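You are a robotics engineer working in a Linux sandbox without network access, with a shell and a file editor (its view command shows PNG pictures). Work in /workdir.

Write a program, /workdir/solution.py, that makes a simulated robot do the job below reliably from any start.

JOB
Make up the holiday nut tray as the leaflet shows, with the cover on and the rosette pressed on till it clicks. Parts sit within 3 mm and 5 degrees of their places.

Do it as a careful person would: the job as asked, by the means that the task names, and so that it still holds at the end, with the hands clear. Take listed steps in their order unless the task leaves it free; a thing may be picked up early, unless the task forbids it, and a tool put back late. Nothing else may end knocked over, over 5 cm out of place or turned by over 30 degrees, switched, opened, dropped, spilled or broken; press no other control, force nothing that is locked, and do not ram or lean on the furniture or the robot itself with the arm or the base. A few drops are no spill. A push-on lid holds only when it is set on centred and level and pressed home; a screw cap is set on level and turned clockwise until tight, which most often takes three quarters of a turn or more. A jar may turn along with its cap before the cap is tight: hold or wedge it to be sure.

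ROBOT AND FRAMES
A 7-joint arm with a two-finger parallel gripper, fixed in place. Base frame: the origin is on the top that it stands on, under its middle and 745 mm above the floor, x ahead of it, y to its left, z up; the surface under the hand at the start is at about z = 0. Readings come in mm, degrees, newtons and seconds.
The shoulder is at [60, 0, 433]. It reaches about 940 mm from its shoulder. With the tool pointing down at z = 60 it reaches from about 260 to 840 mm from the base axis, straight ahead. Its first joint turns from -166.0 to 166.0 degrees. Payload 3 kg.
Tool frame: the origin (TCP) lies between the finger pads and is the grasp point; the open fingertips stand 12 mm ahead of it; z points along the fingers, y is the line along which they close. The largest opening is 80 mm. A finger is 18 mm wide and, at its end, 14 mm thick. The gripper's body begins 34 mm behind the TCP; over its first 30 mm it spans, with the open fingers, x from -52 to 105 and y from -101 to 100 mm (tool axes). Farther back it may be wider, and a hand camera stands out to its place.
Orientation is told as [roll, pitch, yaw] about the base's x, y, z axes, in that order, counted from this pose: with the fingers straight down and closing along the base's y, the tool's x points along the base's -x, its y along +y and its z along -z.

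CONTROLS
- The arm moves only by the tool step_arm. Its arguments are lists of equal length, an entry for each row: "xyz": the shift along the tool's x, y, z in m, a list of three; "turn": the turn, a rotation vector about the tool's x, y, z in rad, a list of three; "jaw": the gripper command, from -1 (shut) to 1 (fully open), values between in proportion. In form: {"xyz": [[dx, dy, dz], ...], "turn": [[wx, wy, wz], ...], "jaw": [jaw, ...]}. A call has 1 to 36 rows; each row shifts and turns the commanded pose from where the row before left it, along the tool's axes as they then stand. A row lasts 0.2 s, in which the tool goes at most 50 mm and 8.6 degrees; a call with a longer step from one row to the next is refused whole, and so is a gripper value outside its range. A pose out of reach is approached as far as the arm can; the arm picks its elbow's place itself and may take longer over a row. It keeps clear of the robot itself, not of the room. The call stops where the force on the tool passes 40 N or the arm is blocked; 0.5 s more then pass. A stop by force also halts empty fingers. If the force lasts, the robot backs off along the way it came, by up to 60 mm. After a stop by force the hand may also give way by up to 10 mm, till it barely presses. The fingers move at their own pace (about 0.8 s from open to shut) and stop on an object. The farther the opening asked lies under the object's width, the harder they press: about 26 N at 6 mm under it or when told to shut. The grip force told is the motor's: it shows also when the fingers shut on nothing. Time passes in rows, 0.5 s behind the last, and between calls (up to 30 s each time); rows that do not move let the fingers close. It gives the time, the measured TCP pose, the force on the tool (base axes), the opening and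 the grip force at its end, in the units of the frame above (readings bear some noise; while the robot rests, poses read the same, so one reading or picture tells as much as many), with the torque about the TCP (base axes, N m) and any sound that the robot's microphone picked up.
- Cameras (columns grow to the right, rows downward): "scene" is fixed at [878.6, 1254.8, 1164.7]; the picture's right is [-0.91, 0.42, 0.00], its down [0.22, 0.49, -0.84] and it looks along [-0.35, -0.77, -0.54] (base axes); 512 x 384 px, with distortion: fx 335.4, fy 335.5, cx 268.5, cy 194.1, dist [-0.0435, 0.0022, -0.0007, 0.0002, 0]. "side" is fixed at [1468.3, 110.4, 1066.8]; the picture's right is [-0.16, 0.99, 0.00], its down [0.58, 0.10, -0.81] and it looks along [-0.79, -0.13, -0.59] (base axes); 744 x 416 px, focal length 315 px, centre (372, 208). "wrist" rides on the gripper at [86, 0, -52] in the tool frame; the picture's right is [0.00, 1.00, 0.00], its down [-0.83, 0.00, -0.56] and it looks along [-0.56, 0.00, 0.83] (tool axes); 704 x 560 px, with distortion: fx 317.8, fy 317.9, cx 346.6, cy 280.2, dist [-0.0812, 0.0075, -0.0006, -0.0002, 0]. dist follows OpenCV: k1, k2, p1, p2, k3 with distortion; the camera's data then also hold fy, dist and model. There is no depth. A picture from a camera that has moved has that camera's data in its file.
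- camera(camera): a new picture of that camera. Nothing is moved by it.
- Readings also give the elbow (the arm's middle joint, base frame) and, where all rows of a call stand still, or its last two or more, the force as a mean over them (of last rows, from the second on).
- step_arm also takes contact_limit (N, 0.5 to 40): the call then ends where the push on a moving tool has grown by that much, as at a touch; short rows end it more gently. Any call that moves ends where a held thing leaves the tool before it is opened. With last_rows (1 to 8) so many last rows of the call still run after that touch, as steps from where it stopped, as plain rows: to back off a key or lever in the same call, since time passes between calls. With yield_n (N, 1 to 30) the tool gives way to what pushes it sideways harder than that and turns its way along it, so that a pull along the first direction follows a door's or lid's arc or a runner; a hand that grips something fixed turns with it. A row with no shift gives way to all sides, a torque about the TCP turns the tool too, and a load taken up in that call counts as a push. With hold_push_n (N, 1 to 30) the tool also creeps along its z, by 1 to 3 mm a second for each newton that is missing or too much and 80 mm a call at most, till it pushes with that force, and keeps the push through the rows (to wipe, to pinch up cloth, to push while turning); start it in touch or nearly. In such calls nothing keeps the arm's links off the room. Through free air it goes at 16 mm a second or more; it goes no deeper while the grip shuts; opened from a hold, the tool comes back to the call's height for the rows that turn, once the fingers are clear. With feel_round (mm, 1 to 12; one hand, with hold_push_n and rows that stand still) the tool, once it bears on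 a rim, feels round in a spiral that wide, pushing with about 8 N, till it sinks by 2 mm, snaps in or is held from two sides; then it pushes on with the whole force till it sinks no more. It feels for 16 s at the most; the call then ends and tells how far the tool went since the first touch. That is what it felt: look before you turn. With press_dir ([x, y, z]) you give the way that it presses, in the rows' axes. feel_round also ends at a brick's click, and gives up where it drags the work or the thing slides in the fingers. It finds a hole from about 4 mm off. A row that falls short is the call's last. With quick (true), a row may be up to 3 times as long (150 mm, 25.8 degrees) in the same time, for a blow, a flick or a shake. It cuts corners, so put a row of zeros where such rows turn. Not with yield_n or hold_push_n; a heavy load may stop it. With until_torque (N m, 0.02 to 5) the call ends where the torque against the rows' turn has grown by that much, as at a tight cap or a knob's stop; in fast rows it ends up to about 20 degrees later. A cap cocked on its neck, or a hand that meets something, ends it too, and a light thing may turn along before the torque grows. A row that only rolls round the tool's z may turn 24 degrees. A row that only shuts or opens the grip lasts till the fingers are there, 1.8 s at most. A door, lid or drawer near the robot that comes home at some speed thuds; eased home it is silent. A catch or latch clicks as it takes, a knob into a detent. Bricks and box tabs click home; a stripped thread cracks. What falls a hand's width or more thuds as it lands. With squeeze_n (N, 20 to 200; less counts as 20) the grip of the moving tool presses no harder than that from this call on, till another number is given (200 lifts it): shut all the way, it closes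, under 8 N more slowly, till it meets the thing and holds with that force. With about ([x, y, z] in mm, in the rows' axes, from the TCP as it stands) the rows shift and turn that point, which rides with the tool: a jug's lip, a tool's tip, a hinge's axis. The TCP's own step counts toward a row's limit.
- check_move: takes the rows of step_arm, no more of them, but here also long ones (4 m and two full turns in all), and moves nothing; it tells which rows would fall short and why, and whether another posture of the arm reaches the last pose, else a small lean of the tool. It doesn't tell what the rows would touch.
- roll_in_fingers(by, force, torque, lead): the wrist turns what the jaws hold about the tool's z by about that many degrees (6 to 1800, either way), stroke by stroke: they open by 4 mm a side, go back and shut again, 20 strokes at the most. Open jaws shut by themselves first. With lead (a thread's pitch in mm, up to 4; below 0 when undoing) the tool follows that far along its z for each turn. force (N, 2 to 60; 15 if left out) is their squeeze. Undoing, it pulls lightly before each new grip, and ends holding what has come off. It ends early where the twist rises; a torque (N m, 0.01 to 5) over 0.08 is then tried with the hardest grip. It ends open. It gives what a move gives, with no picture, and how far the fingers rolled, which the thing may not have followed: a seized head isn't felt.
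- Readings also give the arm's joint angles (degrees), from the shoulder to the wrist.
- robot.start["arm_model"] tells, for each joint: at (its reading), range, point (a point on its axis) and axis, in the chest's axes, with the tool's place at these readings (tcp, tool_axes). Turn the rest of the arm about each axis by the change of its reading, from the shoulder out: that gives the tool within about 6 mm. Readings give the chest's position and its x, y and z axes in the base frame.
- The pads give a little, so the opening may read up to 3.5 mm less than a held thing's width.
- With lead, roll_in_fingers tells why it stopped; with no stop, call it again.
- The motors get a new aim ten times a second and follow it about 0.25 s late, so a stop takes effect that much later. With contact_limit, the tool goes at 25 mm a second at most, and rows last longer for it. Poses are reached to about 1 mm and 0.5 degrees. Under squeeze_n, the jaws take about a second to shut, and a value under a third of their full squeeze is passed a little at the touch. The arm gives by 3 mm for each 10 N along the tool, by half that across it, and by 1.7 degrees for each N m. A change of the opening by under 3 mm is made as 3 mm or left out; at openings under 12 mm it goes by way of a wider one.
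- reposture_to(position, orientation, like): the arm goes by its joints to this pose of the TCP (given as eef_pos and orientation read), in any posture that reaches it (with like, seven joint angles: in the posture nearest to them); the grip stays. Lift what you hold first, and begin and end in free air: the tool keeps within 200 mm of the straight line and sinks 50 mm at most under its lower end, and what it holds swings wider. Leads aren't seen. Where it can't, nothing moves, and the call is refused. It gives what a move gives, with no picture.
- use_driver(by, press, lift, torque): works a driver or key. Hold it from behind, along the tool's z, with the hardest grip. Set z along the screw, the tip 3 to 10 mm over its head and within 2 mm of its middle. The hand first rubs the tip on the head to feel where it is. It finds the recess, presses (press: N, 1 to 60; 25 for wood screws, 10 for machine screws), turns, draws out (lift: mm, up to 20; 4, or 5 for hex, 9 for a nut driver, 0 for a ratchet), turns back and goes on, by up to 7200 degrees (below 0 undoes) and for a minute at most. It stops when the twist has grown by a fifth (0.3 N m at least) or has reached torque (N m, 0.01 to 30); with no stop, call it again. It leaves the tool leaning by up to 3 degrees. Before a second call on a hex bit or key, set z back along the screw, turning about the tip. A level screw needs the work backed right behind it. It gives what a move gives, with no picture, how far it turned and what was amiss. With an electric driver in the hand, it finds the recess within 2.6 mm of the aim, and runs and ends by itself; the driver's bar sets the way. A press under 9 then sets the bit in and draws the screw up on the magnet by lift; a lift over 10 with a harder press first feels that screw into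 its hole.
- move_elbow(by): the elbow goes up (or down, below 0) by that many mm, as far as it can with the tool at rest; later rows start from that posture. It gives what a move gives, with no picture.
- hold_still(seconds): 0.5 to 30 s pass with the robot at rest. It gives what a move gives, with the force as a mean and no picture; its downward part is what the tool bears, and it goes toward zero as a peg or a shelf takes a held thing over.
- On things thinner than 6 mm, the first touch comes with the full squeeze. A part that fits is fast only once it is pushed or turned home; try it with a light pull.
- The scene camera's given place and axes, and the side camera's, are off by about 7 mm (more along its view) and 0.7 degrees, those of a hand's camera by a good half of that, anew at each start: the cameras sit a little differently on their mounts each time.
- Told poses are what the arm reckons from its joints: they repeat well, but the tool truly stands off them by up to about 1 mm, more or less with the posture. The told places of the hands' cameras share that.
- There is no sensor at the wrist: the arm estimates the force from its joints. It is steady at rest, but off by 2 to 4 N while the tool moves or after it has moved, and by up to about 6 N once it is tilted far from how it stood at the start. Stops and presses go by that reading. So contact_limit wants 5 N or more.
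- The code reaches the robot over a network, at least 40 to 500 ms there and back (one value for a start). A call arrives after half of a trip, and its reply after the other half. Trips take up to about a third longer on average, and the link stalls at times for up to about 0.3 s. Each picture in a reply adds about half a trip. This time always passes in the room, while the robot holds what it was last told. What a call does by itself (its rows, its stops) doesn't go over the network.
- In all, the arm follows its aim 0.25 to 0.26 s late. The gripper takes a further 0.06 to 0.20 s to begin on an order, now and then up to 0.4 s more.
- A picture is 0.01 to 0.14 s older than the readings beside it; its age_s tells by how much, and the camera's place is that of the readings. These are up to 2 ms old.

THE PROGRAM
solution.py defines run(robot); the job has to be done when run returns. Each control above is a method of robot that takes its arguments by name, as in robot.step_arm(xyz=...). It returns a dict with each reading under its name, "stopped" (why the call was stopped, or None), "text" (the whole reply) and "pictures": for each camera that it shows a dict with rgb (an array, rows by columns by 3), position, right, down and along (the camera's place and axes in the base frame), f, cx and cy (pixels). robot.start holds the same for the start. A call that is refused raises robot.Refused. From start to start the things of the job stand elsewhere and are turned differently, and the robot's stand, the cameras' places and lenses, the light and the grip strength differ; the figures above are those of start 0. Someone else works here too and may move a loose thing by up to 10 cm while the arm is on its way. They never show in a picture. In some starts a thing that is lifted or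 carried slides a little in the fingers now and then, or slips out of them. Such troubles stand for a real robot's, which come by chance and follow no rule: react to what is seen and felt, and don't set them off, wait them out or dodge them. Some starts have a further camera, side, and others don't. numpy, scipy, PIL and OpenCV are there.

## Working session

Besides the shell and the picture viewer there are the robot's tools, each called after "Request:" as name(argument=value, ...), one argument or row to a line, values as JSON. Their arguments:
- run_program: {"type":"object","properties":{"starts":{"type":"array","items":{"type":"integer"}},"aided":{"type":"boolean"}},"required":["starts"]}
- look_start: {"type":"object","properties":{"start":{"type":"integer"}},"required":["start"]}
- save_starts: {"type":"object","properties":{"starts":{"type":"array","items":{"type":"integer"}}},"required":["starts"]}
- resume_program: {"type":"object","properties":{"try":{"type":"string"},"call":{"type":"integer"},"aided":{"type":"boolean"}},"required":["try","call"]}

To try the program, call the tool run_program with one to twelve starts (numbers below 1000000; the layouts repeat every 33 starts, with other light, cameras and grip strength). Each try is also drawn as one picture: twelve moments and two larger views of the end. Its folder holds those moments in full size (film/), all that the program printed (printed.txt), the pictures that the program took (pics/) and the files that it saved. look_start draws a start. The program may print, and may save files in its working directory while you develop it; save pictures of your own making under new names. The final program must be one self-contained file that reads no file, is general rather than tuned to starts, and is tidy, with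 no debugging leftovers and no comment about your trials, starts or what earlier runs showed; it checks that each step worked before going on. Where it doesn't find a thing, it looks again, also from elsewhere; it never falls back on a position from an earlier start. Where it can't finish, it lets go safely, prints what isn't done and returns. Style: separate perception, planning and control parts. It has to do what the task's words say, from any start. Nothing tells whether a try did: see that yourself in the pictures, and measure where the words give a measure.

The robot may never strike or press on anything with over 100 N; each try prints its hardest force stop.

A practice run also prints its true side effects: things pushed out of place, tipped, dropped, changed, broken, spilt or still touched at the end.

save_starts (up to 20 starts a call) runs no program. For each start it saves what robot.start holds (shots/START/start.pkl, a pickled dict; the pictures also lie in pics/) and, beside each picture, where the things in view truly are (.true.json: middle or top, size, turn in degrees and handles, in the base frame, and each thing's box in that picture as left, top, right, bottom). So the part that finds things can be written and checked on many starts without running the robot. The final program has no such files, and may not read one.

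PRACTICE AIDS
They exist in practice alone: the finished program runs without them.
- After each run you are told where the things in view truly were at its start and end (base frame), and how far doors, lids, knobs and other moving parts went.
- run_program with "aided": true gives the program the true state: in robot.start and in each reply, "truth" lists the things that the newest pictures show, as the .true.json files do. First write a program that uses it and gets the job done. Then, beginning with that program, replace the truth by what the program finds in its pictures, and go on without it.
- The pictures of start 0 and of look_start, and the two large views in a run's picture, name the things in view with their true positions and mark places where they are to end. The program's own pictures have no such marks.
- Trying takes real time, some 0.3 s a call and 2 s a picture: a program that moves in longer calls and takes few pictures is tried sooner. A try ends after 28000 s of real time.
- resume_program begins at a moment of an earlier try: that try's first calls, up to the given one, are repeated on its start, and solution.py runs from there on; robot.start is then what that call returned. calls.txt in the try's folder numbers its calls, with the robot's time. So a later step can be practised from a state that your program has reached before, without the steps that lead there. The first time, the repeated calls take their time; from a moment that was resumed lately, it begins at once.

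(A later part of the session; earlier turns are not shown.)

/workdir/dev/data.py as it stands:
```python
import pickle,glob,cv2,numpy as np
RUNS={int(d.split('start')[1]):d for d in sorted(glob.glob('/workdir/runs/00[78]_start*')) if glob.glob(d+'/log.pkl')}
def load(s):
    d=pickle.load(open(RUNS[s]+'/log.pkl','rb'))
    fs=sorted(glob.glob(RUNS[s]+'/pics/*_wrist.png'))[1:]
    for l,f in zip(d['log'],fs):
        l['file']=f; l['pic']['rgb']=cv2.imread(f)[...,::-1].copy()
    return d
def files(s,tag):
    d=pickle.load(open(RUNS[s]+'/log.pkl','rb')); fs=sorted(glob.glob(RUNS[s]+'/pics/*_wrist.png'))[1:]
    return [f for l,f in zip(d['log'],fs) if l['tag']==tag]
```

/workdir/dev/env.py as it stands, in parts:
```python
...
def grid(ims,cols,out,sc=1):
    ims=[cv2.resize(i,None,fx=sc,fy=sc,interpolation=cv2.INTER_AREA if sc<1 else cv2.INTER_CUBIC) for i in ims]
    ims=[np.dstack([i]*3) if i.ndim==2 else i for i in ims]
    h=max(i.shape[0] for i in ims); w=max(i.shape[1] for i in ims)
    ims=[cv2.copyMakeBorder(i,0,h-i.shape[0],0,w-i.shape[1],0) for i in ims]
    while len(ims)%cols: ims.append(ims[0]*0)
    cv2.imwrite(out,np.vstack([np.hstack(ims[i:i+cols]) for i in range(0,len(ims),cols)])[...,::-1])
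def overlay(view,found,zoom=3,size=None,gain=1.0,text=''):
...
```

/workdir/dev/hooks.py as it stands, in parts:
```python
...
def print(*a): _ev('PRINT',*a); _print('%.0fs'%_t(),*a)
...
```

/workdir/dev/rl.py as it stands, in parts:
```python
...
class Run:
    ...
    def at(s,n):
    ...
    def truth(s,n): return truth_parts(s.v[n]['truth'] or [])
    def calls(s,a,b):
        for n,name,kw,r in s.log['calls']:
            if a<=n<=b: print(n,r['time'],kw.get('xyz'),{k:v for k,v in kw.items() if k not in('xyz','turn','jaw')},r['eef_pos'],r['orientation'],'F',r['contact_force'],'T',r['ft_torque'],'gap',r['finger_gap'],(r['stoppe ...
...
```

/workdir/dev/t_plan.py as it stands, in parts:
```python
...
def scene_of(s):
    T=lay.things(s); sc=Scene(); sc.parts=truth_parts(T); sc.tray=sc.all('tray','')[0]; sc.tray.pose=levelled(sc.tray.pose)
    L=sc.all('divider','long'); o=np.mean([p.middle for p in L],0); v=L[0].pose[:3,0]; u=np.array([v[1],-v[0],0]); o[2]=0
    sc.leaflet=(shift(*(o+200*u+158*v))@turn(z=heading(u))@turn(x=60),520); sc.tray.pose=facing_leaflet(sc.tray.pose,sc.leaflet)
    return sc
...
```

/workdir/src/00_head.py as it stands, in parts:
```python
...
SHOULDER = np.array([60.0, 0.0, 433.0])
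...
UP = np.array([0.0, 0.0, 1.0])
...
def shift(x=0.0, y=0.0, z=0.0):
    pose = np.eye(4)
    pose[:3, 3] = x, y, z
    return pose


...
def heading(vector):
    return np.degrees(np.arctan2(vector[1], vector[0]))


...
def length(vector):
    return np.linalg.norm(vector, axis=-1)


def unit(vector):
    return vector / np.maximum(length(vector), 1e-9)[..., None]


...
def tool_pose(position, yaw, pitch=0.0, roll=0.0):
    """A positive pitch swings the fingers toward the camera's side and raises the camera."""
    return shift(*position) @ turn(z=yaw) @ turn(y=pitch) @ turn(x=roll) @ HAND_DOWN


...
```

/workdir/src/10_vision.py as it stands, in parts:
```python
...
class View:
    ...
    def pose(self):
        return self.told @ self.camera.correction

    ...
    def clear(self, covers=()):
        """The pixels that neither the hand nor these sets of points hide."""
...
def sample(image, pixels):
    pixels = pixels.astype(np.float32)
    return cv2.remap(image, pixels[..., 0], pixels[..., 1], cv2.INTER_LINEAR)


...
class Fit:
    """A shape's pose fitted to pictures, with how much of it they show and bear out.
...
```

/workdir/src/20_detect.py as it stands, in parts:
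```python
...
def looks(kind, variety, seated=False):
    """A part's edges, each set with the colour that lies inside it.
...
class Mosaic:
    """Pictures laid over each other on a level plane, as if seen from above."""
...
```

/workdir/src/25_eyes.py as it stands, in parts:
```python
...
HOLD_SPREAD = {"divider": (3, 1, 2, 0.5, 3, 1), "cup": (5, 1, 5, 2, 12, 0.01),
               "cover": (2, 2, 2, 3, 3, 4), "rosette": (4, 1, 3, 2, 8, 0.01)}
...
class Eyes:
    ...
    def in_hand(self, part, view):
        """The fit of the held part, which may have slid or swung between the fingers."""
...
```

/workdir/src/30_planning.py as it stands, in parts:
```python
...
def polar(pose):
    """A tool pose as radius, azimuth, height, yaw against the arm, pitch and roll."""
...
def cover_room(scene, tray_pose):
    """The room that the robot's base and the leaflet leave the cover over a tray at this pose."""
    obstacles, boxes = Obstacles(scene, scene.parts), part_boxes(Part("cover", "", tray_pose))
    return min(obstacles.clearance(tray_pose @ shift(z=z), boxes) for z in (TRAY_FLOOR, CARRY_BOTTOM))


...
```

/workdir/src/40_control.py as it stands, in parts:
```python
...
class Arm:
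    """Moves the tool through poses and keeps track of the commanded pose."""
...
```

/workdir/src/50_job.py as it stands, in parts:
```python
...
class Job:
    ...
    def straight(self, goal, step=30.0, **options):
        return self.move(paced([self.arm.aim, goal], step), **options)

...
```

View /workdir/pics/m.png

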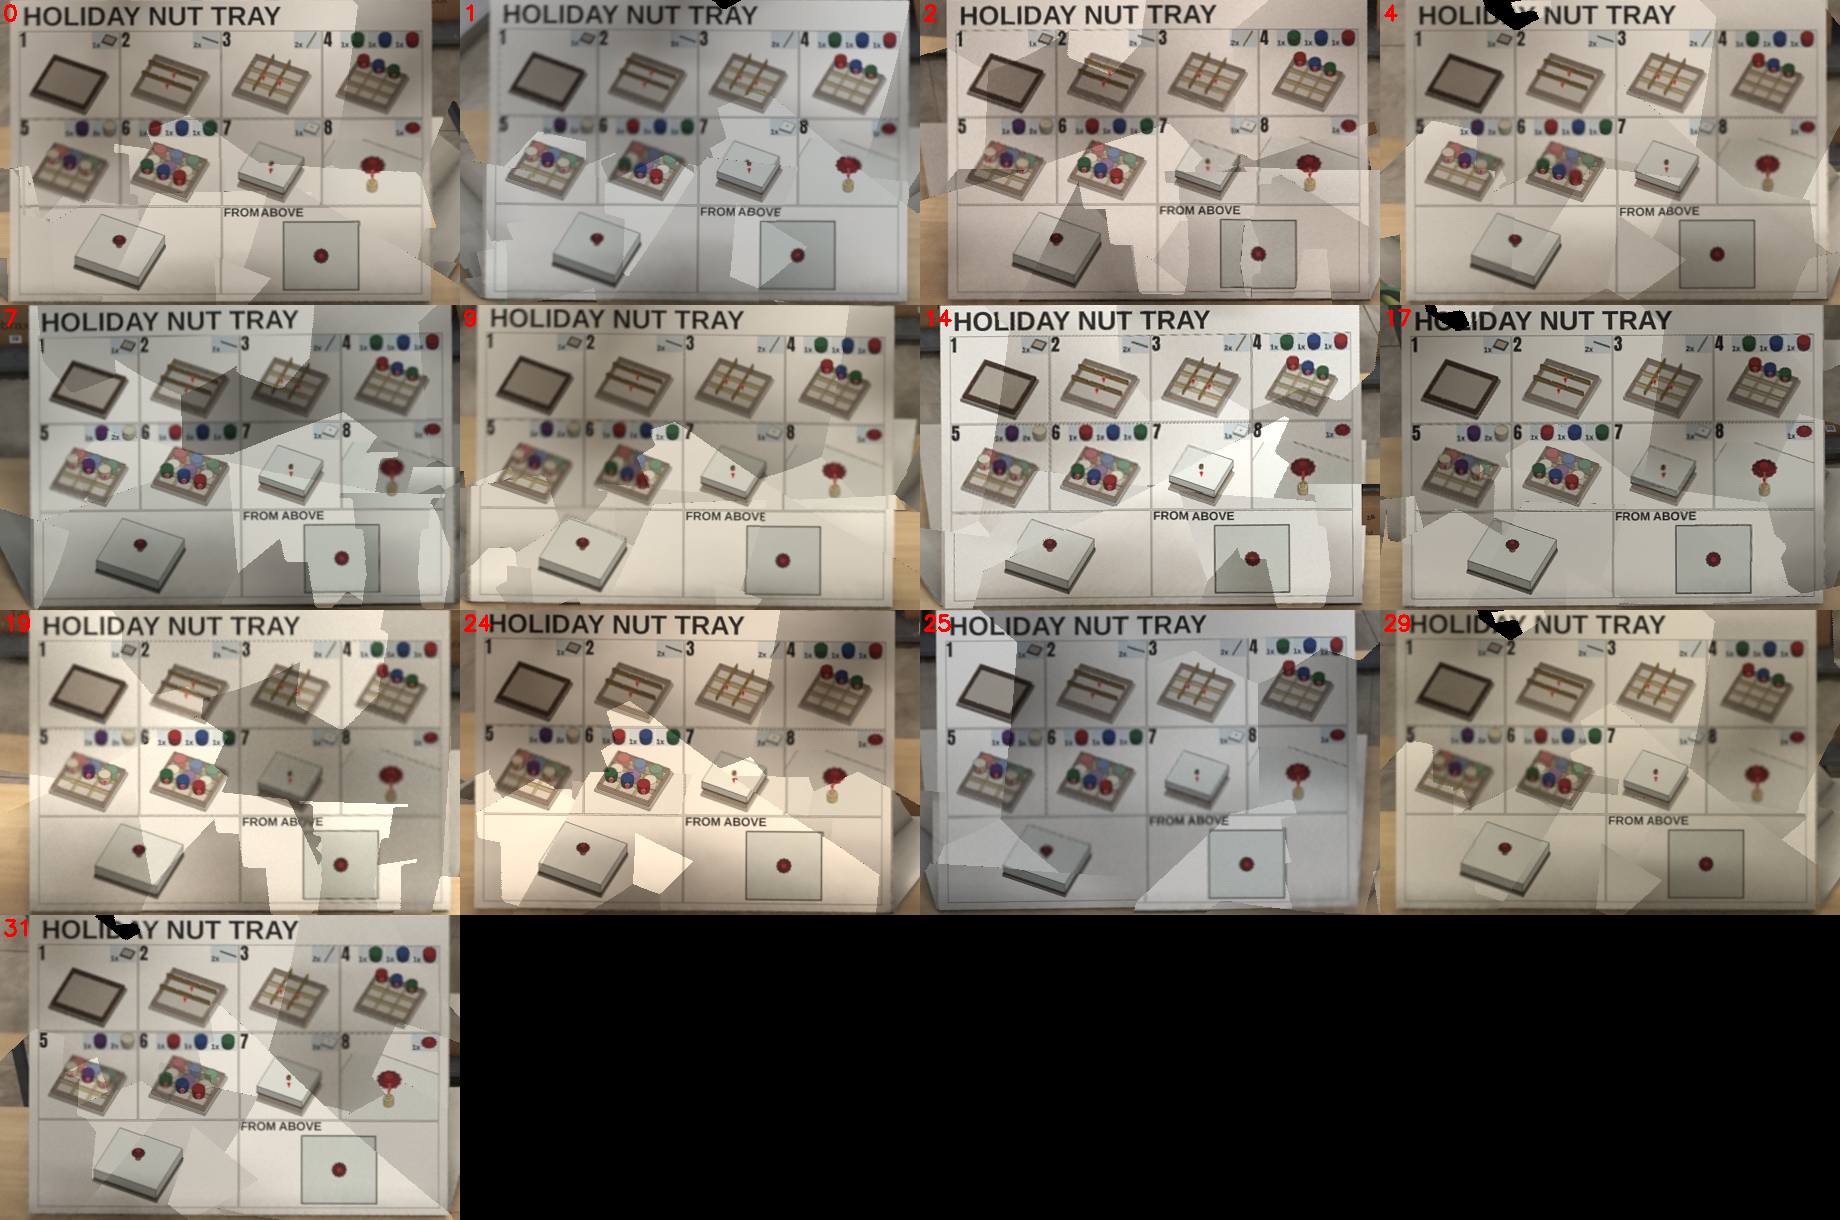

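```bash
cd /workdir
W=200 ./ev 012_start14 0 260 | awk '!s[substr($0,index($0,$3),60)]++' | head -50; cd dev; python3 -c "
from rl import *
R=Run('012_start14'); R.calls(44,64)" | cut -c1-220
```

```text
 71.1 #43 stock True 14 16 mount [83.5,-5.1,-51.5] leaflet [416,-269,0,453]
 91.9 #47 fit tray q0.95 [0.95] shown0.61 moved [-0.2,0.7,0,0,0,0] err[1.5,-1.3,0] tilt 0.0/0 dyaw -0.4
 97.3 #49 stop row 6: the force on the tool passed its limit at 40 N (the readings are from af [293.4,-239.5,34.2] F [-1.3,1.2,-0.6] gap 16.4
 103.4 #52 fit tray q0.96 [0.96] shown0.61 moved [-0.6,0.6,-0.1,0,0,-0.1] err[1,-0.7,0] tilt 0.0/0 dyaw 0.5
 103.4 #53 plan long divider cost6 [306,-14,30,-31,0,0] -> [288,-49,36,93,0,0] 24
 107.7 #56 fit long divider q0.85 [0.99,0.67,0.9] shown0.71 moved [0,-0.4,-1.2,-0.6,0,0] err[1.1,0,-1.2] tilt 0.5/0 dyaw 0.0
 107.7 #57 plan long divider cost5 [306,-14,29,-31,0,0] -> [288,-49,36,93,0,0] 24
 122.2 #64 hand long divider q0.58 [0.67,0,0.49] slid [1.1,2,2.5,0.6,-11.4,-0.4] doubt [0.7,0.3,1.9,0.4,1.6,0.2] err[1.8,-1.3,0.7] tilt 11.2/0 dyaw -1.0 gap 2.4
 122.2 #64 fit tray q0.96 [0.96] shown0.80 moved [0.3,-0.8,-0.1,0,0,0] err[0.2,-0.3,-0.1] tilt 0.0/0 dyaw 0.5
 129.7 #69 stop row 5: contact [263.3,-199.7,47.2] F [2,1.9,1.7] gap 2.4
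 131.8 #69 PRINT Step 1: the long divider caught on the way into its place.
 136.2 #73 hand long divider q0.74 [0.81,0,0.68] slid [-0.5,-0.5,-1.1,0.4,-0.3,0.1] doubt [0.9,0.2,1.9,0.4,1.9,0.1] err[1.8,-0.4,-0.7] tilt 0.5/8 dyaw -0.6 gap 2.4
 136.2 #73 fit tray q0.89 [0.89] shown0.79 moved [0.3,-0.2,0.1,0,0,0] err[-0.2,-0.3,0] tilt 0.0/0 dyaw 0.5
 157.1 #85 fit tray q0.86 [0.86] shown0.97 moved [-0.2,0.7,0,0,0,0] err[0.5,-0.6,0] tilt 0.0/0 dyaw 0.5
 157.1 #85 SITS long divider True q0.91 [0.91] shown0.85 [0,0,-0.2,0,0,0] err[1.1,-0.3,-0.1] tilt 0.0/0 dyaw 0.5
 157.1 #85 PRINT Step 2: no way was found to take the long divider.
 167.5 #93 PRINT Stopping: the long divider could not be put in its place.
 169.0 #94 PRINT Not done: long divider,short divider,short divider,red cup,blue cup,green cup,white cup,purple cup,white cup,green cup,blue cup,red cup,cover,rosette.
45 91.9 13 {} [285.5, -231.3, 113.3] [0.1, 0.2, -46.6] F [1.0, -1.4, -0.4] T [0.15, 0.15, 0.09] gap 16.4  
48 97.3 12 {'contact_limit': 7} [286.0, -231.5, 34.0] [0.1, 0.2, -46.6] F [0.4, 1.1, -0.2] T [0.08, 0.09, 0.06] gap 16.4  
49 99.4 12 {} [293.4, -239.5, 34.2] [0.0, 0.5, -46.6] F [-1.3, 1.2, -0.6] T [-0.05, -0.08, 0.07] gap 16.4 stopped in row 6: the force on the tool passed its limit at  
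50 100.9 3 {} [289.8, -236.3, 34.4] [0.0, 0.5, -46.6] F [1.3, -1.3, -0.6] T [0.2, 0.2, 0.08] gap 16.4  
51 103.4 8 {} [289.9, -236.0, 130.4] [0.0, 0.5, -46.6] F [-1.0, 0.4, 0.5] T [-0.07, -0.13, -0.02] gap 16.4  
55 107.7 7 {} [357.2, -71.0, 140.6] [-0.4, 0.1, -45.0] F [-0.2, -0.3, 1.6] T [0.12, 0.06, 0.05] gap 24.4  
58 111.0 5 {} [357.3, -71.8, 72.3] [0.3, 0.1, -45.0] F [0.4, 0.7, 1.0] T [0.03, 0.14, 0.07] gap 24.4  
59 114.1 11 {'contact_limit': 7} [357.7, -71.2, 29.0] [0.3, 0.1, -45.0] F [-1.1, -1.3, 0.4] T [0.15, -0.07, 0.05] gap 24.4  
60 115.4 1 {} [357.6, -71.3, 29.1] [0.3, 0.1, -45.0] F [-1.0, -1.3, 0.6] T [0.17, -0.06, 0.04] gap 2.4  
61 117.8 7 {} [357.5, -71.0, 84.1] [0.3, 0.1, -45.0] F [0.0, 0.3, -0.9] T [-0.06, 0.03, 0.0] gap 2.4  
63 122.2 15 {} [267.6, -199.4, 83.5] [0.0, 0.2, -136.5] F [-0.5, 0.0, -0.8] T [0.08, 0.12, 0.03] gap 2.4  
```

```bash
cd /workdir/dev && cat > t_c2.py <<'E'
from rl import *
R=Run('012_start14')
ns=list(R.v); print(ns)
v,sc,e=R.at(64); 
f=e.in_hand(sc.held,v); f0=Fit(looks('divider','long'),sc.held.pose,[(v,v.clear())],HOLD_SPREAD['divider'],(0.5,),20)
ims=[R.at(n)[0].rgb[48:-48,48:-48] for n in (ns[10],47)]+[overlay(v,f.found,560,gain=1.3),overlay(v,f0.found,560,gain=1.3)]
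print(f0.quality,f0.scores)
grid(ims,2,'../pics/m.png')
E
rm -f ../pics/m.png; python3 t_c2.py; W=200 ../ev 012_start2 60 110; python3 -c "
from rl import *
R=Run('012_start2'); R.calls(44,53)" | cut -c1-220
```

```text
[4, 7, 10, 13, 16, 19, 22, 25, 28, 31, 34, 37, 40, 43, 47, 52, 56, 64, 73, 85]
0.3226185962441195 [np.float64(0.30118912206569187), np.float64(0.0), np.float64(0.6666666666666666)]
44 70.3 6 {} [302.3, -90.6, 400.1] [-0.1, 23.8, -83.0] F [0.3, -0.4, 0.0] T [0.08, -0.04, -0.17] gap 80.0  
46 75.2 21 {} [394.7, 398.9, 400.8] [0.0, 7.8, 49.9] F [-0.3, 0.0, 0.0] T [0.06, -0.21, -0.03] gap 80.0  
49 77.8 9 {} [549.5, 178.0, 400.6] [-0.2, 8.0, 20.0] F [-1.0, -0.3, 0.1] T [0.14, 0.01, -0.03] gap 80.0  
52 80.4 9 {} [572.1, -90.4, 400.4] [0.0, 8.1, -10.1] F [0.4, -0.1, 0.0] T [0.08, 0.01, -0.1] gap 80.0  ls: cannot access 'runs/*012_start2': No such file or directory
awk: fatal: cannot open file `/events.txt' for reading: No such file or directory
```

View /workdir/pics/m.png

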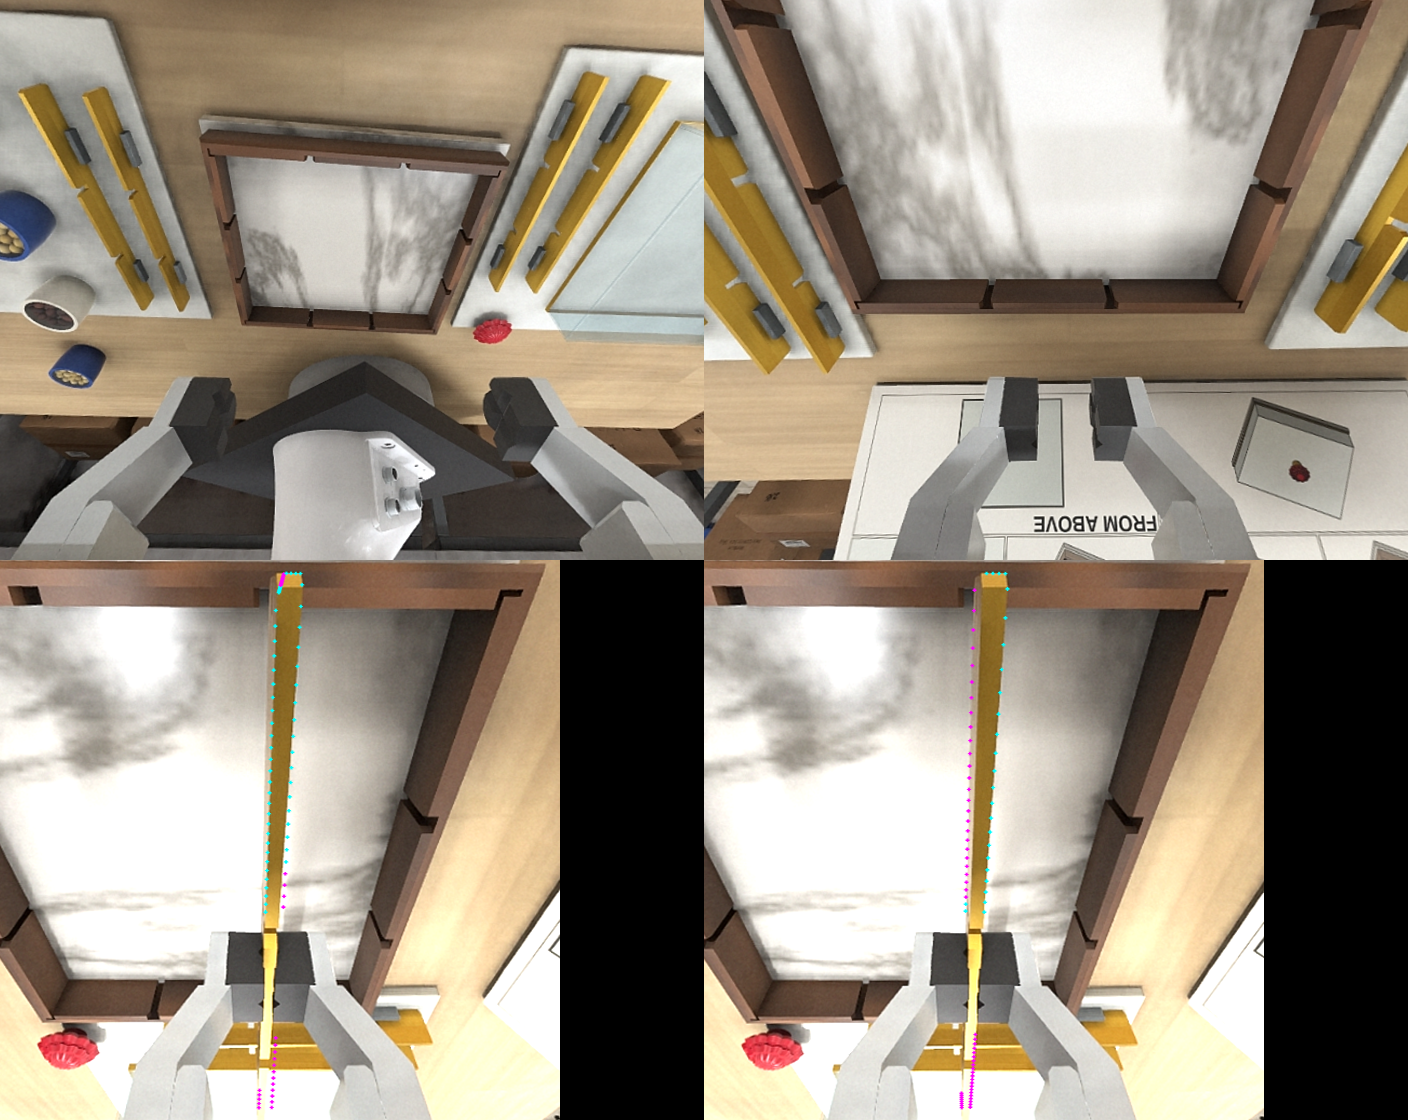

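```bash
cd /workdir; W=200 ./ev 012_start2 60 210 | head -24; cd dev; cat t_plan.py | head -40; cat > t_x.py <<'E'
from env import *
import re
src=open('t_plan.py').read()
exec(src[:src.index('\nfor ')] if '\nfor ' in src else src)
for s in range(33):
    sc=scene_of(s); sc=sc[0] if isinstance(sc,tuple) else sc
    r=cover_room(sc,sc.tray.pose); d=length((sc.tray.pose[:3,3]-SHOULDER)[:2])
    if r<15 or d<330: print(s,'room %.0f dist %.0f'%(r,d),sc.tray.pose[:2,3],'yaw %.0f'%heading(sc.tray.pose[:3,0]))
E
python3 t_x.py 0 2>&1 | tail -15
```

```text
 103.3 #74 stock False 24 15 mount [86.6,2.3,-50.8] leaflet [468,22,0,420]
 169.7 #105 stock False 34 15 mount [86.6,2.3,-50.8] leaflet [467,25,0,420]
 207.4 #109 fit tray q0.96 [0.96] shown0.59 moved [-0.2,0,-0.2,0,0,0] err[1,0.1,-0.2] tilt 0.0/0 dyaw -0.3
from env import *
import lay
# offline: plan every step on every layout from true poses
def scene_of(s):
    T=lay.things(s); sc=Scene(); sc.parts=truth_parts(T); sc.tray=sc.all('tray','')[0]; sc.tray.pose=levelled(sc.tray.pose)
    L=sc.all('divider','long'); o=np.mean([p.middle for p in L],0); v=L[0].pose[:3,0]; u=np.array([v[1],-v[0],0]); o[2]=0
    sc.leaflet=(shift(*(o+200*u+158*v))@turn(z=heading(u))@turn(x=60),520); sc.tray.pose=facing_leaflet(sc.tray.pose,sc.leaflet)
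    return sc
if __name__=='__main__':
  for s in ([int(a) for a in sys.argv[1:]] or range(33)):
    sc=scene_of(s); hand=from_polar(450,0,300,0); out=[]; t=time.time(); room=cover_room(sc,sc.tray.pose)
    tp=next(towing_plans(sc,40),None)
    if tp: out.append('TOW%.0f %.0f'%(room,length(tp[1]))); sc.move(sc.tray,shift(*tp[1])@sc.tray.pose); out.append('->%.0f r%.0f'%(cover_room(sc,sc.tray.pose),length((sc.tray.middle-SHOULDER)[:2])))
    for st in leaflet_steps():
        seat=sc.tray.pose@st.seat
        P=sorted([p for part in sc.all(st.kind,st.variety) if not part.placed for p in pick_plans(sc,part,seat,hand,shift(86,0,-52))],key=lambda p:p.cost)
        if not P: out.append('NONE-'+st.kind); continue
        p=P[0]; w=lifting_way(p.part,p.tool,inverse(p.grip),10,Obstacles(sc,[p.part]))
        ok=next(ways(w[-1],shift(z=HOVER[st.kind])@p.release,Obstacles(sc,[p.part]),10,p.part,inverse(p.grip)),None) is not None
        out.append('%s%.0f%s%s'%(st.kind[:2],p.cost,'(out%.0f)'%length((w[1]-w[0])[:3,3]) if len(w)>1 else '','' if ok else 'NOWAY')); p.part.pose=p.release@inverse(p.grip); p.part.placed=True; hand=p.release
    print(s,' '.join(out),'t%.0f'%(time.time()-t),flush=True)
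Traceback (most recent call last):
  File "/workdir/dev/t_x.py", line 4, in <module>
    exec(src[:src.index('\nfor ')] if '\nfor ' in src else src)
    ~~~~^^^^^^^^^^^^^^^^^^^^^^^^^^^^^^^^^^^^^^^^^^^^^^^^^^^^^^^
  File "<string>", line 11, in <module>
  File "<string>", line 5, in scene_of
IndexError: list index out of range
```

```bash
cd /workdir; W=200 ./ev 012_start2 169 235 | head -12; cd dev; cat > t_x.py <<'E'
from env import *
from t_plan import scene_of
for s in range(33):
    try: sc=scene_of(s)
    except IndexError: print(s,'?'); continue
    r=cover_room(sc,sc.tray.pose); d=length((sc.tray.pose[:3,3]-SHOULDER)[:2])
    if r<15 or d<330: print(s,'room %.0f dist %.0f'%(r,d),sc.tray.pose[:2,3],'yaw %.0f'%heading(sc.tray.pose[:3,0]))
from rl import *
R=Run('012_start2'); R.calls(109,115)
E
python3 t_x.py 2>&1 | tail -25 | cut -c1-200; cat ../lay.py | head -20
```

```text
 169.7 #105 stock False 34 15 mount [86.6,2.3,-50.8] leaflet [467,25,0,420]
 207.4 #109 fit tray q0.96 [0.96] shown0.59 moved [-0.2,0,-0.2,0,0,0] err[1,0.1,-0.2] tilt 0.0/0 dyaw -0.3
 217.1 #114 fit tray q0.96 [0.96] shown0.58 moved [-0.3,-2.2,0.2,0,0,0.4] err[0.6,0.2,0] tilt 0.0/0 dyaw 0.0
 217.1 #115 plan long divider cost20 [267,23,30,-22,0,0] -> [265,-19,36,31,0,0] 24
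 219.6 #118 fit long divider q0.84 [0.98,0.86,0.67] shown0.71 moved [-0.2,-0.1,-0.6,0,-0.3,-0.2] err[0.6,0.3,-0.8] tilt 0.2/0 dyaw -0.0
 219.6 #119 plan long divider cost19 [266,23,29,-23,0,0] -> [265,-19,36,31,0,0] 24
 230.3 #126 hand long divider q0.86 [0.98,0.93,0.67] slid [-0.9,0.1,0.1,0,-0.1,0] doubt [0.2,0.1,1.6,0.3,1.1,0.1] err[0,-0.2,-1.7] tilt 0.4/0 dyaw -0.3 gap 2.5
 230.3 #126 fit tray q0.93 [0.93] shown0.81 moved [0.2,-0.1,0.6,0,0,0] err[0.4,0.2,0.6] tilt 0.0/0 dyaw 0.0
12 ?
13 ?
14 ?
15 ?
16 ?
17 ?
18 ?
19 ?
20 ?
21 ?
22 ?
23 ?
24 ?
25 ?
26 ?
27 ?
28 ?
29 ?
30 ?
31 ?
32 ?
110 211.6 12 {'contact_limit': 7} [379.1, -59.6, 34.6] [0.0, 0.2, 11.6] F [0.5, -0.8, -0.8] T [0.07, 0.01, 0.06] gap 15.7  
111 213.8 8 {} [404.7, -59.5, 34.9] [0.2, 0.3, 11.7] F [-7.6, -2.8, 1.8] T [0.08, 0.1, 0.0] gap 15.6  
112 215.0 3 {} [402.6, -59.3, 35.0] [0.0, 0.2, 11.7] F [0.2, -0.1, -0.5] T [0.06, -0.07, -0.02] gap 15.7  
113 217.1 8 {} [401.5, -58.9, 130.5] [0.1, 0.2, 11.6] F [0.1, -0.9, -0.5] T [0.18, -0.03, -0.16] gap 15.7  
import json,glob,pickle,numpy as np
def things(s):
    th={}
    for c in ['scene','side','wrist']:
        try: d=json.load(open(f'shots/{s}/pics/000_{c}.true.json'))
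        except: continue
        for t in d['things']:
            th.setdefault((t['name'],tuple(t['centre'])),t)
    return list(th.values())
if __name__=='__main__':
  for s in range(33):
    th=things(s)
    d=pickle.load(open(f'shots/{s}/start.pkl','rb'))
    L=np.array([t['centre'][:2] for t in th if t['name']=='long divider']); S=np.array([t['centre'][:2] for t in th if t['name']=='short divider'])
    yaw=[t['yaw'] for t in th if t['name']=='long divider'][0]
    a=np.radians(yaw); v=np.array([np.cos(a),np.sin(a)]); u=np.array([v[1],-v[0]])
    o=L.mean(0)
    f=lambda p:[int(round((np.array(p[:2])-o)@u)),int(round((np.array(p[:2])-o)@v))]
    g=lambda n:([t for t in th if t['name']==n]+[dict(centre=[0,0,0],yaw=0,tilt=-1,foot_top_z=[0,0])])[0]
    tr,cv,ro=g('marble tray'),g('tray cover'),g('rosette')
```

```bash
cd /workdir; sed -i "s#f'shots/#f'/workdir/shots/#g" lay.py; sed -i 's#ls -d runs/#ls -d /workdir/runs/#' ev; cd dev; python3 t_x.py 2>&1 | head -n -4 | cut -c1-200; cat > t_y.py <<'E'
from rl import *
R=Run('012_start2'); v,sc,e=R.at(109)
for t in R.truth(105)+[]:
    d=min([length(p.middle-t.middle) for p in sc.parts if (p.kind,p.variety)==(t.kind,t.variety)]+[999])
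    if d>4: print(t,t.middle,t.tilt,d)
print([str(p) for p in sc.parts])
E
python3 t_y.py
```

```text
2 room 20 dist 244 [297. -57.] yaw -168
7 room 20 dist 272 [325. -62.] yaw -2
14 room -3 dist 254 [ 234. -185.] yaw -136
19 room 4 dist 260 [ 253. -174.] yaw -134
25 room 20 dist 230 [286.  41.] yaw -94
red cup [ 88. 246.  19.] 0 233.25041256490016
['tray', 'green cup', 'blue cup', 'red cup', 'green cup', 'blue cup', 'purple cup', 'white cup', 'white cup', 'long divider', 'short divider', 'long divider', 'short divider', 'cover', 'rosette']
```

```bash
cd /workdir/dev; cat > t_y.py <<'E'
from rl import *
def top(views,area,z,cell):
    M=Mosaic([(v,v.clear()) for v in views],area,z,cell); best=0*M.weight; im=np.zeros(best.shape+(3,),np.uint8)
    for v,px,w in M.layers:
        x,y=np.meshgrid(*(np.arange(lo,hi,cell) for lo,hi in zip(*area))); w=w*(v.pose[2,3]-z)**4/length(np.dstack([x,y,0*x+z])-v.pose[:3,3])**5
        m=w>best; im[m]=sample(v.rgb,px)[m]; best=np.maximum(best,w)
    return im[::-1]
if __name__=='__main__':
  R=Run('012_start14')
  for n in (47,52): print([(t['centre'],t['yaw']) for t in R.v[n]['truth'] if 'marble' in t['name']])
  a=top([R.at(n)[0] for n in list(R.v)[:15]],((30,-400),(450,20)),8,0.6)
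  R=Run('012_start2'); ns=list(R.v)[:34]
  b=top([R.at(n)[0] for n in ns],((-100,60),(320,480)),20,0.6)
  grid([a,b],2,'../pics/m.png')
E
rm -f ../pics/m.png; python3 t_y.py
```

```text
[([234.0, -185.0, 18.0], -136.0)]
[([237.0, -188.0, 18.0], -137.0)]
```

View /workdir/pics/m.png

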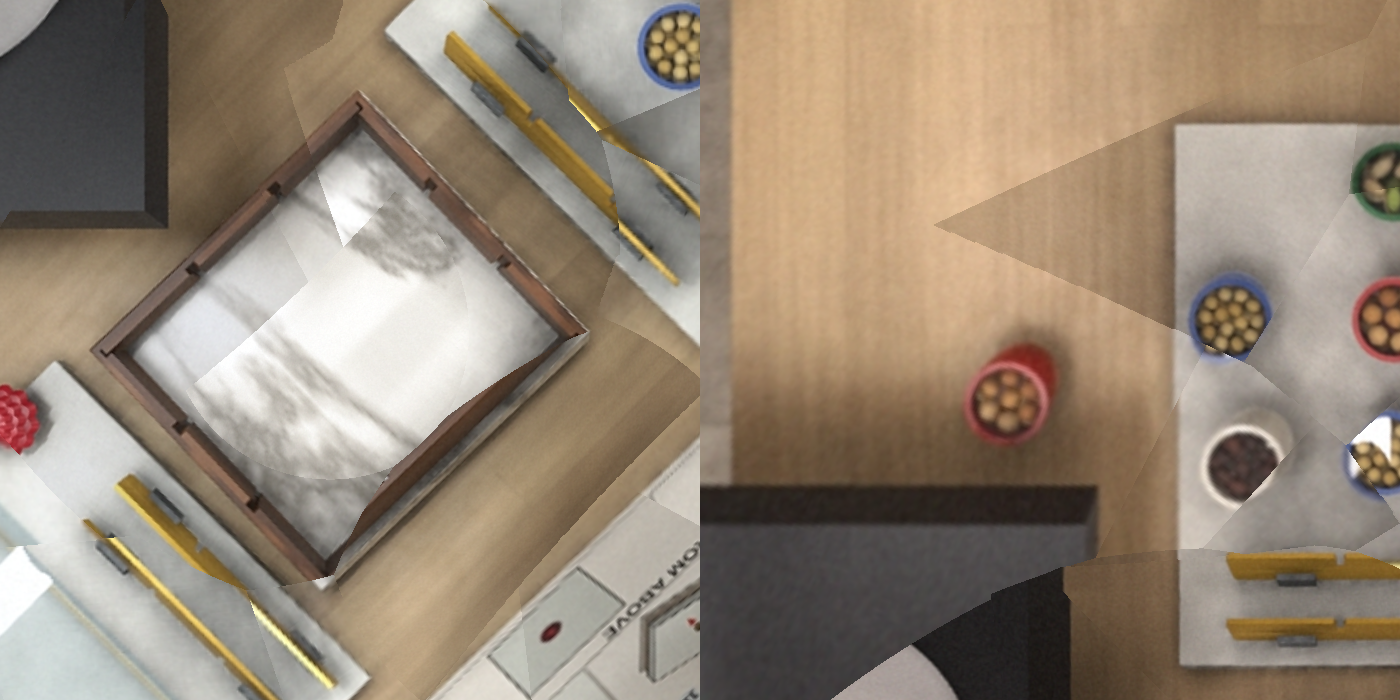

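```bash
cd /workdir; cat mk dev/build.py; sed -n '44,54p' runs/012_start14/calls.txt | cut -c1-160; cd dev; cat > t_y.py <<'E'
from rl import *
R=Run('012_start14')
for n,name,kw,r in R.log['calls']:
    if n in(45,48,49,50,83,84): print(n,r['joint angles'] if 'joint angles' in r else list(r), r.get('elbow'))
print([r['stopped'] for n,name,kw,r in R.log['calls'] if n==49])
E
python3 t_y.py
```

```text
#!/bin/bash
cd /workdir; if [ "$1" = final ]; then python3 dev/build.py; else python3 dev/build.py src/*.py dev/hooks.py; fi | sed 's/.*\] //'; python3 -c "import solution"; python3 -m pyflakes solution.py 2>/dev/null | head
"""python3 dev/build.py [extra files...]: concatenates src/*.py (or the named files) into solution.py"""
import sys,glob
files=sys.argv[1:] or sorted(glob.glob('src/*.py'))
open('solution.py','w').write('\n\n'.join(open(f).read() for f in files))
print(files, len(open('solution.py').read().splitlines()),'lines')
44 88.4 s check_move
45 91.9 s step_arm
46 92.3 s check_move
47 92.8 s camera
48 97.3 s step_arm
49 99.4 s step_arm
50 100.9 s step_arm
51 103.4 s step_arm
52 104.0 s camera
53 105.0 s check_move
54 105.4 s check_move
45 [-124.9, -76.4, 111.8, 157.4, 105.0, 69.3, -55.9] [303.2, 214.0, 478.0]
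48 [-131.7, -81.0, 124.9, 150.0, 116.8, 65.5, -58.2] [323.0, 194.0, 435.8]
49 [-132.8, -81.8, 124.0, 148.4, 115.3, 65.9, -57.5] [326.9, 188.0, 433.1]
50 [-132.4, -81.4, 124.3, 149.1, 115.8, 65.8, -57.8] [325.8, 189.9, 433.9]
84 [-118.7, -69.4, 96.9, 163.9, 85.5, 74.7, -38.3] [276.0, 223.1, 535.0]
['stopped in row 6: the force on the tool passed its limit at 40 N (the readings are from after the stop); the commanded pose is now the measured one']
```

```bash
cd /workdir/dev; cat > t_y.py <<'E'
from rl import *
def lean(r):
    ro,p,y=r['orientation']; T=tool_pose(r['eef_pos'],y,p,ro); w=T[:3,3]-207*T[:3,2]-SHOULDER; e=np.array(r['elbow'])-SHOULDER
    side=unit(np.cross(UP,w)); up=unit(np.cross(w,side)); return np.degrees(np.arctan2(e@side,e@up)),polar(T)
for name in ('012_start14','012_start2','012_start24','012_start0'):
    R=Run(name); last=0; o=[]
    for n,nm,kw,r in R.log['calls']:
        if 'elbow' in r:
            l,p=lean(r)
            if abs(l-last)>12: o.append('#%d:%.0f(r%.0f az%.0f z%.0f sw%.0f p%.0f j4 %.0f j6 %.0f)'%(n,l,*p[:5],r['joint angles'][3],r['joint angles'][5])); last=l
    print(name,' '.join(o[:26]))
st=pickle.load(open('/workdir/shots/0/start.pkl','rb')); print(st['arm_model'])
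E
python3 t_y.py
```

```text
012_start14 #21:-35(r400 az-95 z400 sw180 p10 j4 152 j6 56) #27:-14(r400 az-5 z400 sw180 p10 j4 155 j6 46) #36:72(r256 az-30 z212 sw83 p36 j4 169 j6 55) #48:86(r324 az-46 z34 sw-1 p0 j4 150 j6 66) #55:72(r306 az-13 z141 sw-32 p0 j4 162 j6 62)
012_start2 #21:-39(r400 az-95 z400 sw180 p10 j4 152 j6 59) #27:-18(r401 az-5 z400 sw180 p10 j4 154 j6 47) #39:-5(r279 az-11 z224 sw13 p24 j4 162 j6 51) #44:-21(r259 az-21 z400 sw-62 p24 j4 161 j6 76) #46:-0(r521 az50 z401 sw-0 p8 j4 120 j6 66) #64:-44(r400 az-80 z400 sw180 p10 j4 151 j6 62) #70:-22(r400 az10 z401 sw180 p10 j4 154 j6 49) #77:0(r520 az35 z401 sw-0 p8 j4 120 j6 67) #95:-45(r400 az-65 z400 sw180 p10 j4 151 j6 63) #101:-23(r400 az25 z401 sw180 p10 j4 154 j6 50) #107:9(r325 az-11 z115 sw22 p0 j4 160 j6 2) #110:-11(r325 az-11 z35 sw22 p0 j4 149 j6 -22) #113:12(r347 az-10 z130 sw21 p0 j4 159 j6 8) #125:28(r265 az-19 z83 sw30 p-0 j4 158 j6 16) #135:6(r297 az-28 z167 sw117 p-14 j4 166 j6 24) #138:31(r295 az-22 z173 sw-40 p20 j4 159 j6 51) #146:47(r283 az30 z29 sw-30 p-0 j4 150 j6 30) #153:60(r241 az-7 z57 sw19 p3 j4 160 j6 43) #178:73(r290 az-10 z55 sw112 p3 j4 156 j6 52) #185:59(r290 az-10 z179 sw37 p8 j4 164 j6 55) #199:72(r232 az-15 z72 sw118 p3 j4 165 j6 49) #207:56(r256 az-11 z176 sw38 p20 j4 165 j6 55) #226:16(r374 az1 z276 sw180 p12 j4 166 j6 22) #229:48(r348 az-3 z277 sw63 p12 j4 158 j6 55) #232:60(r345 az3 z276 sw-62 p12 j4 155 j6 82) #248:48(r520 az-70 z400 sw-0 p8 j4 117 j6 82)
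012_start24 #21:-41(r400 az-95 z400 sw180 p10 j4 152 j6 60) #27:-20(r401 az-5 z400 sw180 p10 j4 154 j6 48) #33:7(r466 az13 z222 sw185 p2 j4 145 j6 25) #39:22(r415 az12 z227 sw15 p12 j4 144 j6 45) #46:45(r586 az24 z140 sw-69 p0 j4 113 j6 47) #54:33(r425 az8 z84 sw39 p-0 j4 139 j6 24) #64:19(r452 az5 z167 sw118 p-4 j4 142 j6 28) #80:32(r391 az14 z56 sw33 p3 j4 141 j6 21) #87:15(r416 az11 z168 sw112 p-4 j4 149 j6 24) #94:2(r325 az-8 z71 sw143 p0 j4 152 j6 -9) #137:23(r714 az37 z130 sw53 p1 j4 82 j6 48) #201:39(r756 az22 z131 sw-11 p-6 j4 72 j6 48) #209:23(r470 az16 z101 sw-19 p-10 j4 136 j6 7) #221:2(r788 az24 z116 sw166 p35 j4 83 j6 2) #224:-17(r822 az23 z69 sw177 p34 j4 64 j6 7) #229:38(r416 az12 z102 sw95 p35 j4 146 j6 14) #237:16(r423 az14 z113 sw79 p8 j4 147 j6 13) #267:31(r799 az35 z70 sw135 p35 j4 67 j6 22) #280:14(r371 az9 z114 sw84 p8 j4 156 j6 6) #284:-3(r780 az29 z124 sw170 p20 j4 81 j6 20) #292:16(r444 az23 z102 sw144 p20 j4 151 j6 -16) #324:-2(r734 az27 z129 sw153 p-1 j4 76 j6 48) #356:15(r233 az-43 z95 sw-2 p20 j4 165 j6 20) #381:2(r411 az12 z220 sw-53 p8 j4 150 j6 32)
012_start0 #21:-43(r400 az-95 z400 sw180 p10 j4 152 j6 61) #27:-21(r400 az-5 z400 sw180 p10 j4 154 j6 48) #33:7(r454 az14 z223 sw185 p2 j4 147 j6 24) #42:20(r408 az14 z227 sw-71 p12 j4 149 j6 43) #46:40(r586 az24 z139 sw-69 p0 j4 114 j6 43) #54:25(r414 az9 z83 sw34 p0 j4 142 j6 17) #64:11(r440 az6 z183 sw113 p-4 j4 146 j6 25) #78:24(r386 az16 z71 sw27 p2 j4 144 j6 14) #86:8(r408 az12 z183 sw107 p-4 j4 153 j6 21) #94:-5(r327 az-8 z30 sw143 p0 j4 152 j6 -17) #98:14(r440 az15 z85 sw118 p0 j4 141 j6 10) #115:36(r301 az-13 z72 sw-32 p-0 j4 153 j6 22) #130:7(r352 az9 z184 sw18 p-4 j4 165 j6 9) #134:29(r731 az42 z118 sw18 p0 j4 75 j6 50) #156:12(r496 az11 z102 sw12 p-20 j4 126 j6 3) #171:25(r729 az34 z72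 sw15 p-0 j4 73 j6 45) #196:-27(r392 az1 z101 sw51 p-20 j4 152 j6 -19) #205:13(r407 az4 z131 sw51 p8 j4 149 j6 18) #217:1(r469 az17 z100 sw105 p-0 j4 140 j6 11) #237:38(r410 az13 z101 sw79 p41 j4 140 j6 30) #245:16(r419 az16 z129 sw71 p8 j4 148 j6 15) #281:34(r765 az19 z131 sw12 p-6 j4 72 j6 46) #289:6(r357 az8 z101 sw74 p-10 j4 152 j6 6) #309:29(r447 az24 z102 sw129 p28 j4 150 j6 -13) #318:7(r436 az26 z129 sw124 p8 j4 150 j6 5) #380:-7(r412 az13 z119 sw119 p0 j4 150 j6 9)
{'at': [14.69, 2.93, 0.07, 138.74, -0.09, 38.31, 14.85], 'range': [[-164.0, 164.0], [-99.0, 99.0], [-164.0, 164.0], [6.0, 174.0], [-164.0, 164.0], [-33.0, 179.0], [-209.0, 119.0]], 'point': [[60.0, 0.0, 0.0], [60.0, 0.0, 0.0], [75.6, 4.1, 315.6], [155.3, 25.1, 311.4], [448.2, 102.2, 61.4], [448.2, 102.2, 61.4], [533.3, 124.7, -45.6]], 'axis': [[0.0, 0.0, 1.0], [-0.2536, 0.9673, 0.0], [0.0494, 0.0129, 0.9987], [-0.2547, 0.967, 0.0001], [0.5998, 0.158, -0.7844], [-0.2559, 0.9667, -0.0009], [0.0007, -0.0008, -1.0]], 'slides': [False, False, False, False, False, False, False], 'tcp': [533.4, 124.6, -145.6], 'tool_axes': [[-1.0, 0.0004, -0.0007], [0.0004, 1.0, -0.0008], [0.0007, -0.0008, -1.0]]}
```

```bash
cd /workdir; cat > dev/x1.py <<'E'
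def run(robot):
    arm=Arm(robot); arm.opening=16
    def show(t): s=arm.state; print(t,s['eef_pos'],s['contact_force'],s['ft_torque'],s['elbow'],(s['stopped'] or '')[:50],s.get('heard'))
    d=unit(np.array([7.4,-8,0])); show('start')
    for i in range(10):
        arm.straight(shift(*(3*d))@arm.aim,1.5); show(i)
    arm.straight(shift(*(-6*d))@arm.aim,3)
    for i in range(3):
        arm.state=robot.move_elbow(by=150); show('elbow'); print(arm.state['text'][:120])
E
python3 dev/build.py src/[0-4]*.py dev/x1.py
```

```text
['src/00_head.py', 'src/10_vision.py', 'src/20_detect.py', 'src/25_eyes.py', 'src/30_planning.py', 'src/40_control.py', 'dev/x1.py'] 1453 lines
```

Request:
resume_program(
  try="012_start14",
  call=48,
  aided=true,
)

```text
start 14: the program ran to its end; ended at 121 s after 14 calls; force stops 0; side effects: none; picture: runs/013_start14/film.png
truly, at the start (base frame, mm): marble tray middle [234.0, -185.0, 18.0], turned -136.0 degrees; long divider middle [393.0, -54.0, 19.0], turned -45.0 degrees; short divider middle [169.0, -327.0, 19.0], turned -45.0 degrees; long divider middle [366.0, -81.0, 19.0], turned -45.0 degrees; short divider middle [142.0, -354.0, 19.0], turned -45.0 degrees; hazelnut cup middle [489.0, 55.0, 27.0], turned -133.0 degrees; chickpea cup middle [329.0, 196.0, 19.0], turned -35.0 degrees; pistachio cup middle [503.0, -64.0, 27.0], turned -135.0 degrees; raisin cup middle [383.0, 68.0, 27.0], turned -7.0 degrees; turkish delight cup middle [656.0, 20.0, 27.0], turned 78.0 degrees; raisin cup middle [559.0, -8.0, 27.0], turned -135.0 degrees; pistachio cup middle [594.0, 98.0, 27.0], turned 90.0 degrees; chickpea cup middle [443.0, -4.0, 27.0], turned -135.0 degrees; hazelnut cup middle [474.0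, 183.0, 27.0], turned -62.0 degrees; tray cover middle [11.0, -436.0, 42.0], turned -135.0 degrees; rosette middle [36.0, -231.0, 19.0], turned 84.0 degrees
truly, at the end (base frame, mm): marble tray middle [247.0, -199.0, 18.0], turned -137.0 degrees; long divider middle [393.0, -54.0, 19.0], turned -45.0 degrees; short divider middle [169.0, -327.0, 19.0], turned -45.0 degrees; long divider middle [366.0, -81.0, 19.0], turned -45.0 degrees; short divider middle [142.0, -354.0, 19.0], turned -45.0 degrees; hazelnut cup middle [489.0, 55.0, 27.0], turned -133.0 degrees; chickpea cup middle [329.0, 196.0, 19.0], turned -35.0 degrees; pistachio cup middle [503.0, -64.0, 27.0], turned -135.0 degrees; raisin cup middle [383.0, 68.0, 27.0], turned -7.0 degrees; turkish delight cup middle [656.0, 20.0, 27.0], turned 78.0 degrees; raisin cup middle [559.0, -8.0, 27.0], turned -135.0 degrees; pistachio cup middle [594.0, 98.0, 27.0], turned 90.0 degrees; chickpea cup middle [443.0, -4.0, 27.0], turned -135.0 degrees; hazelnut cup middle [474.0, 183.0, 27.0], turned -62.0 degrees; tray cover middle [11.0, -436.0, 42.0], turned -135.0 degrees; rosette middle [36.0, -231.0, 19.0], turned 84.0 degrees
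start [285.9, -231.4, 34.1] [0.4, 1.1, -0.2] [0.08, 0.09, 0.06] [323.0, 193.9, 436.1]  None
0 [287.9, -233.7, 34.1] [0.1, 1.4, -0.1] [0.06, 0.09, 0.05] [324.0, 192.1, 435.0]  None
1 [289.9, -235.8, 34.0] [-0.2, 1.4, 0.0] [0.0, 0.07, 0.02] [325.2, 191.0, 434.1]  None
2 [291.2, -237.0, 34.1] [-3.4, 4.9, 1.3] [0.01, -0.02, 0.1] [326.0, 188.9, 432.9]  None
3 [291.8, -238.2, 34.1] [-6.8, 8.5, 1.6] [0.04, -0.05, 0.04] [327.0, 189.1, 433.1]  None
4 [293.4, -240.4, 34.3] [-7.0, 8.9, 2.9] [-0.06, 0.15, -0.05] [328.0, 186.9, 431.9]  None
5 [295.5, -242.1, 34.3] [-7.5, 8.6, 4.4] [0.05, 0.15, 0.02] [329.1, 186.1, 432.1]  None
6 [297.2, -244.4, 34.3] [-7.5, 10.1, 3.8] [-0.03, 0.05, 0.13] [329.8, 184.1, 431.0]  None
7 [299.6, -246.8, 34.5] [-5.4, 9.9, 4.8] [-0.04, 0.25, 0.11] [331.2, 181.8, 430.1]  None
8 [301.5, -249.0, 34.4] [-6.4, 10.1, 0.9] [-0.31, 0.19, 0.09] [330.9, 181.9, 425.9]  None
9 [303.7, -251.0, 34.6] [-9.7, 11.1, 4.9] [-0.15, -0.01, 0.1] [332.1, 181.0, 424.9]  None
elbow [302.0, -249.0, 33.9] [-0.4, -0.6, -0.1] [0.16, 0.01, 0.15] [353.0, 44.1, 570.1]  None
time: 118.2
eef_pos: [302.0, -249.0, 33.9]
orientation: [0.1, 0.1, -46.6]
contact_force: [-0.4, -0.6, -0.1]
ft_torque: [
elbow [302.3, -248.5, 33.8] [-1.4, -0.2, -1.3] [0.12, -0.17, 0.06] [351.0, 30.1, 578.1]  None
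time: 119.5
eef_pos: [302.3, -248.5, 33.8]
orientation: [0.1, 0.2, -46.6]
contact_force: [-1.4, -0.2, -1.3]
ft_torque: [
elbow [302.2, -248.5, 33.8] [-1.6, -0.3, -1.4] [0.14, -0.17, 0.07] [351.0, 30.1, 578.1]  None
time: 120.7
eef_pos: [302.2, -248.5, 33.8]
orientation: [0.1, 0.2, -46.7]
contact_force: [-1.6, -0.3, -1.4]
ft_torque: [
```

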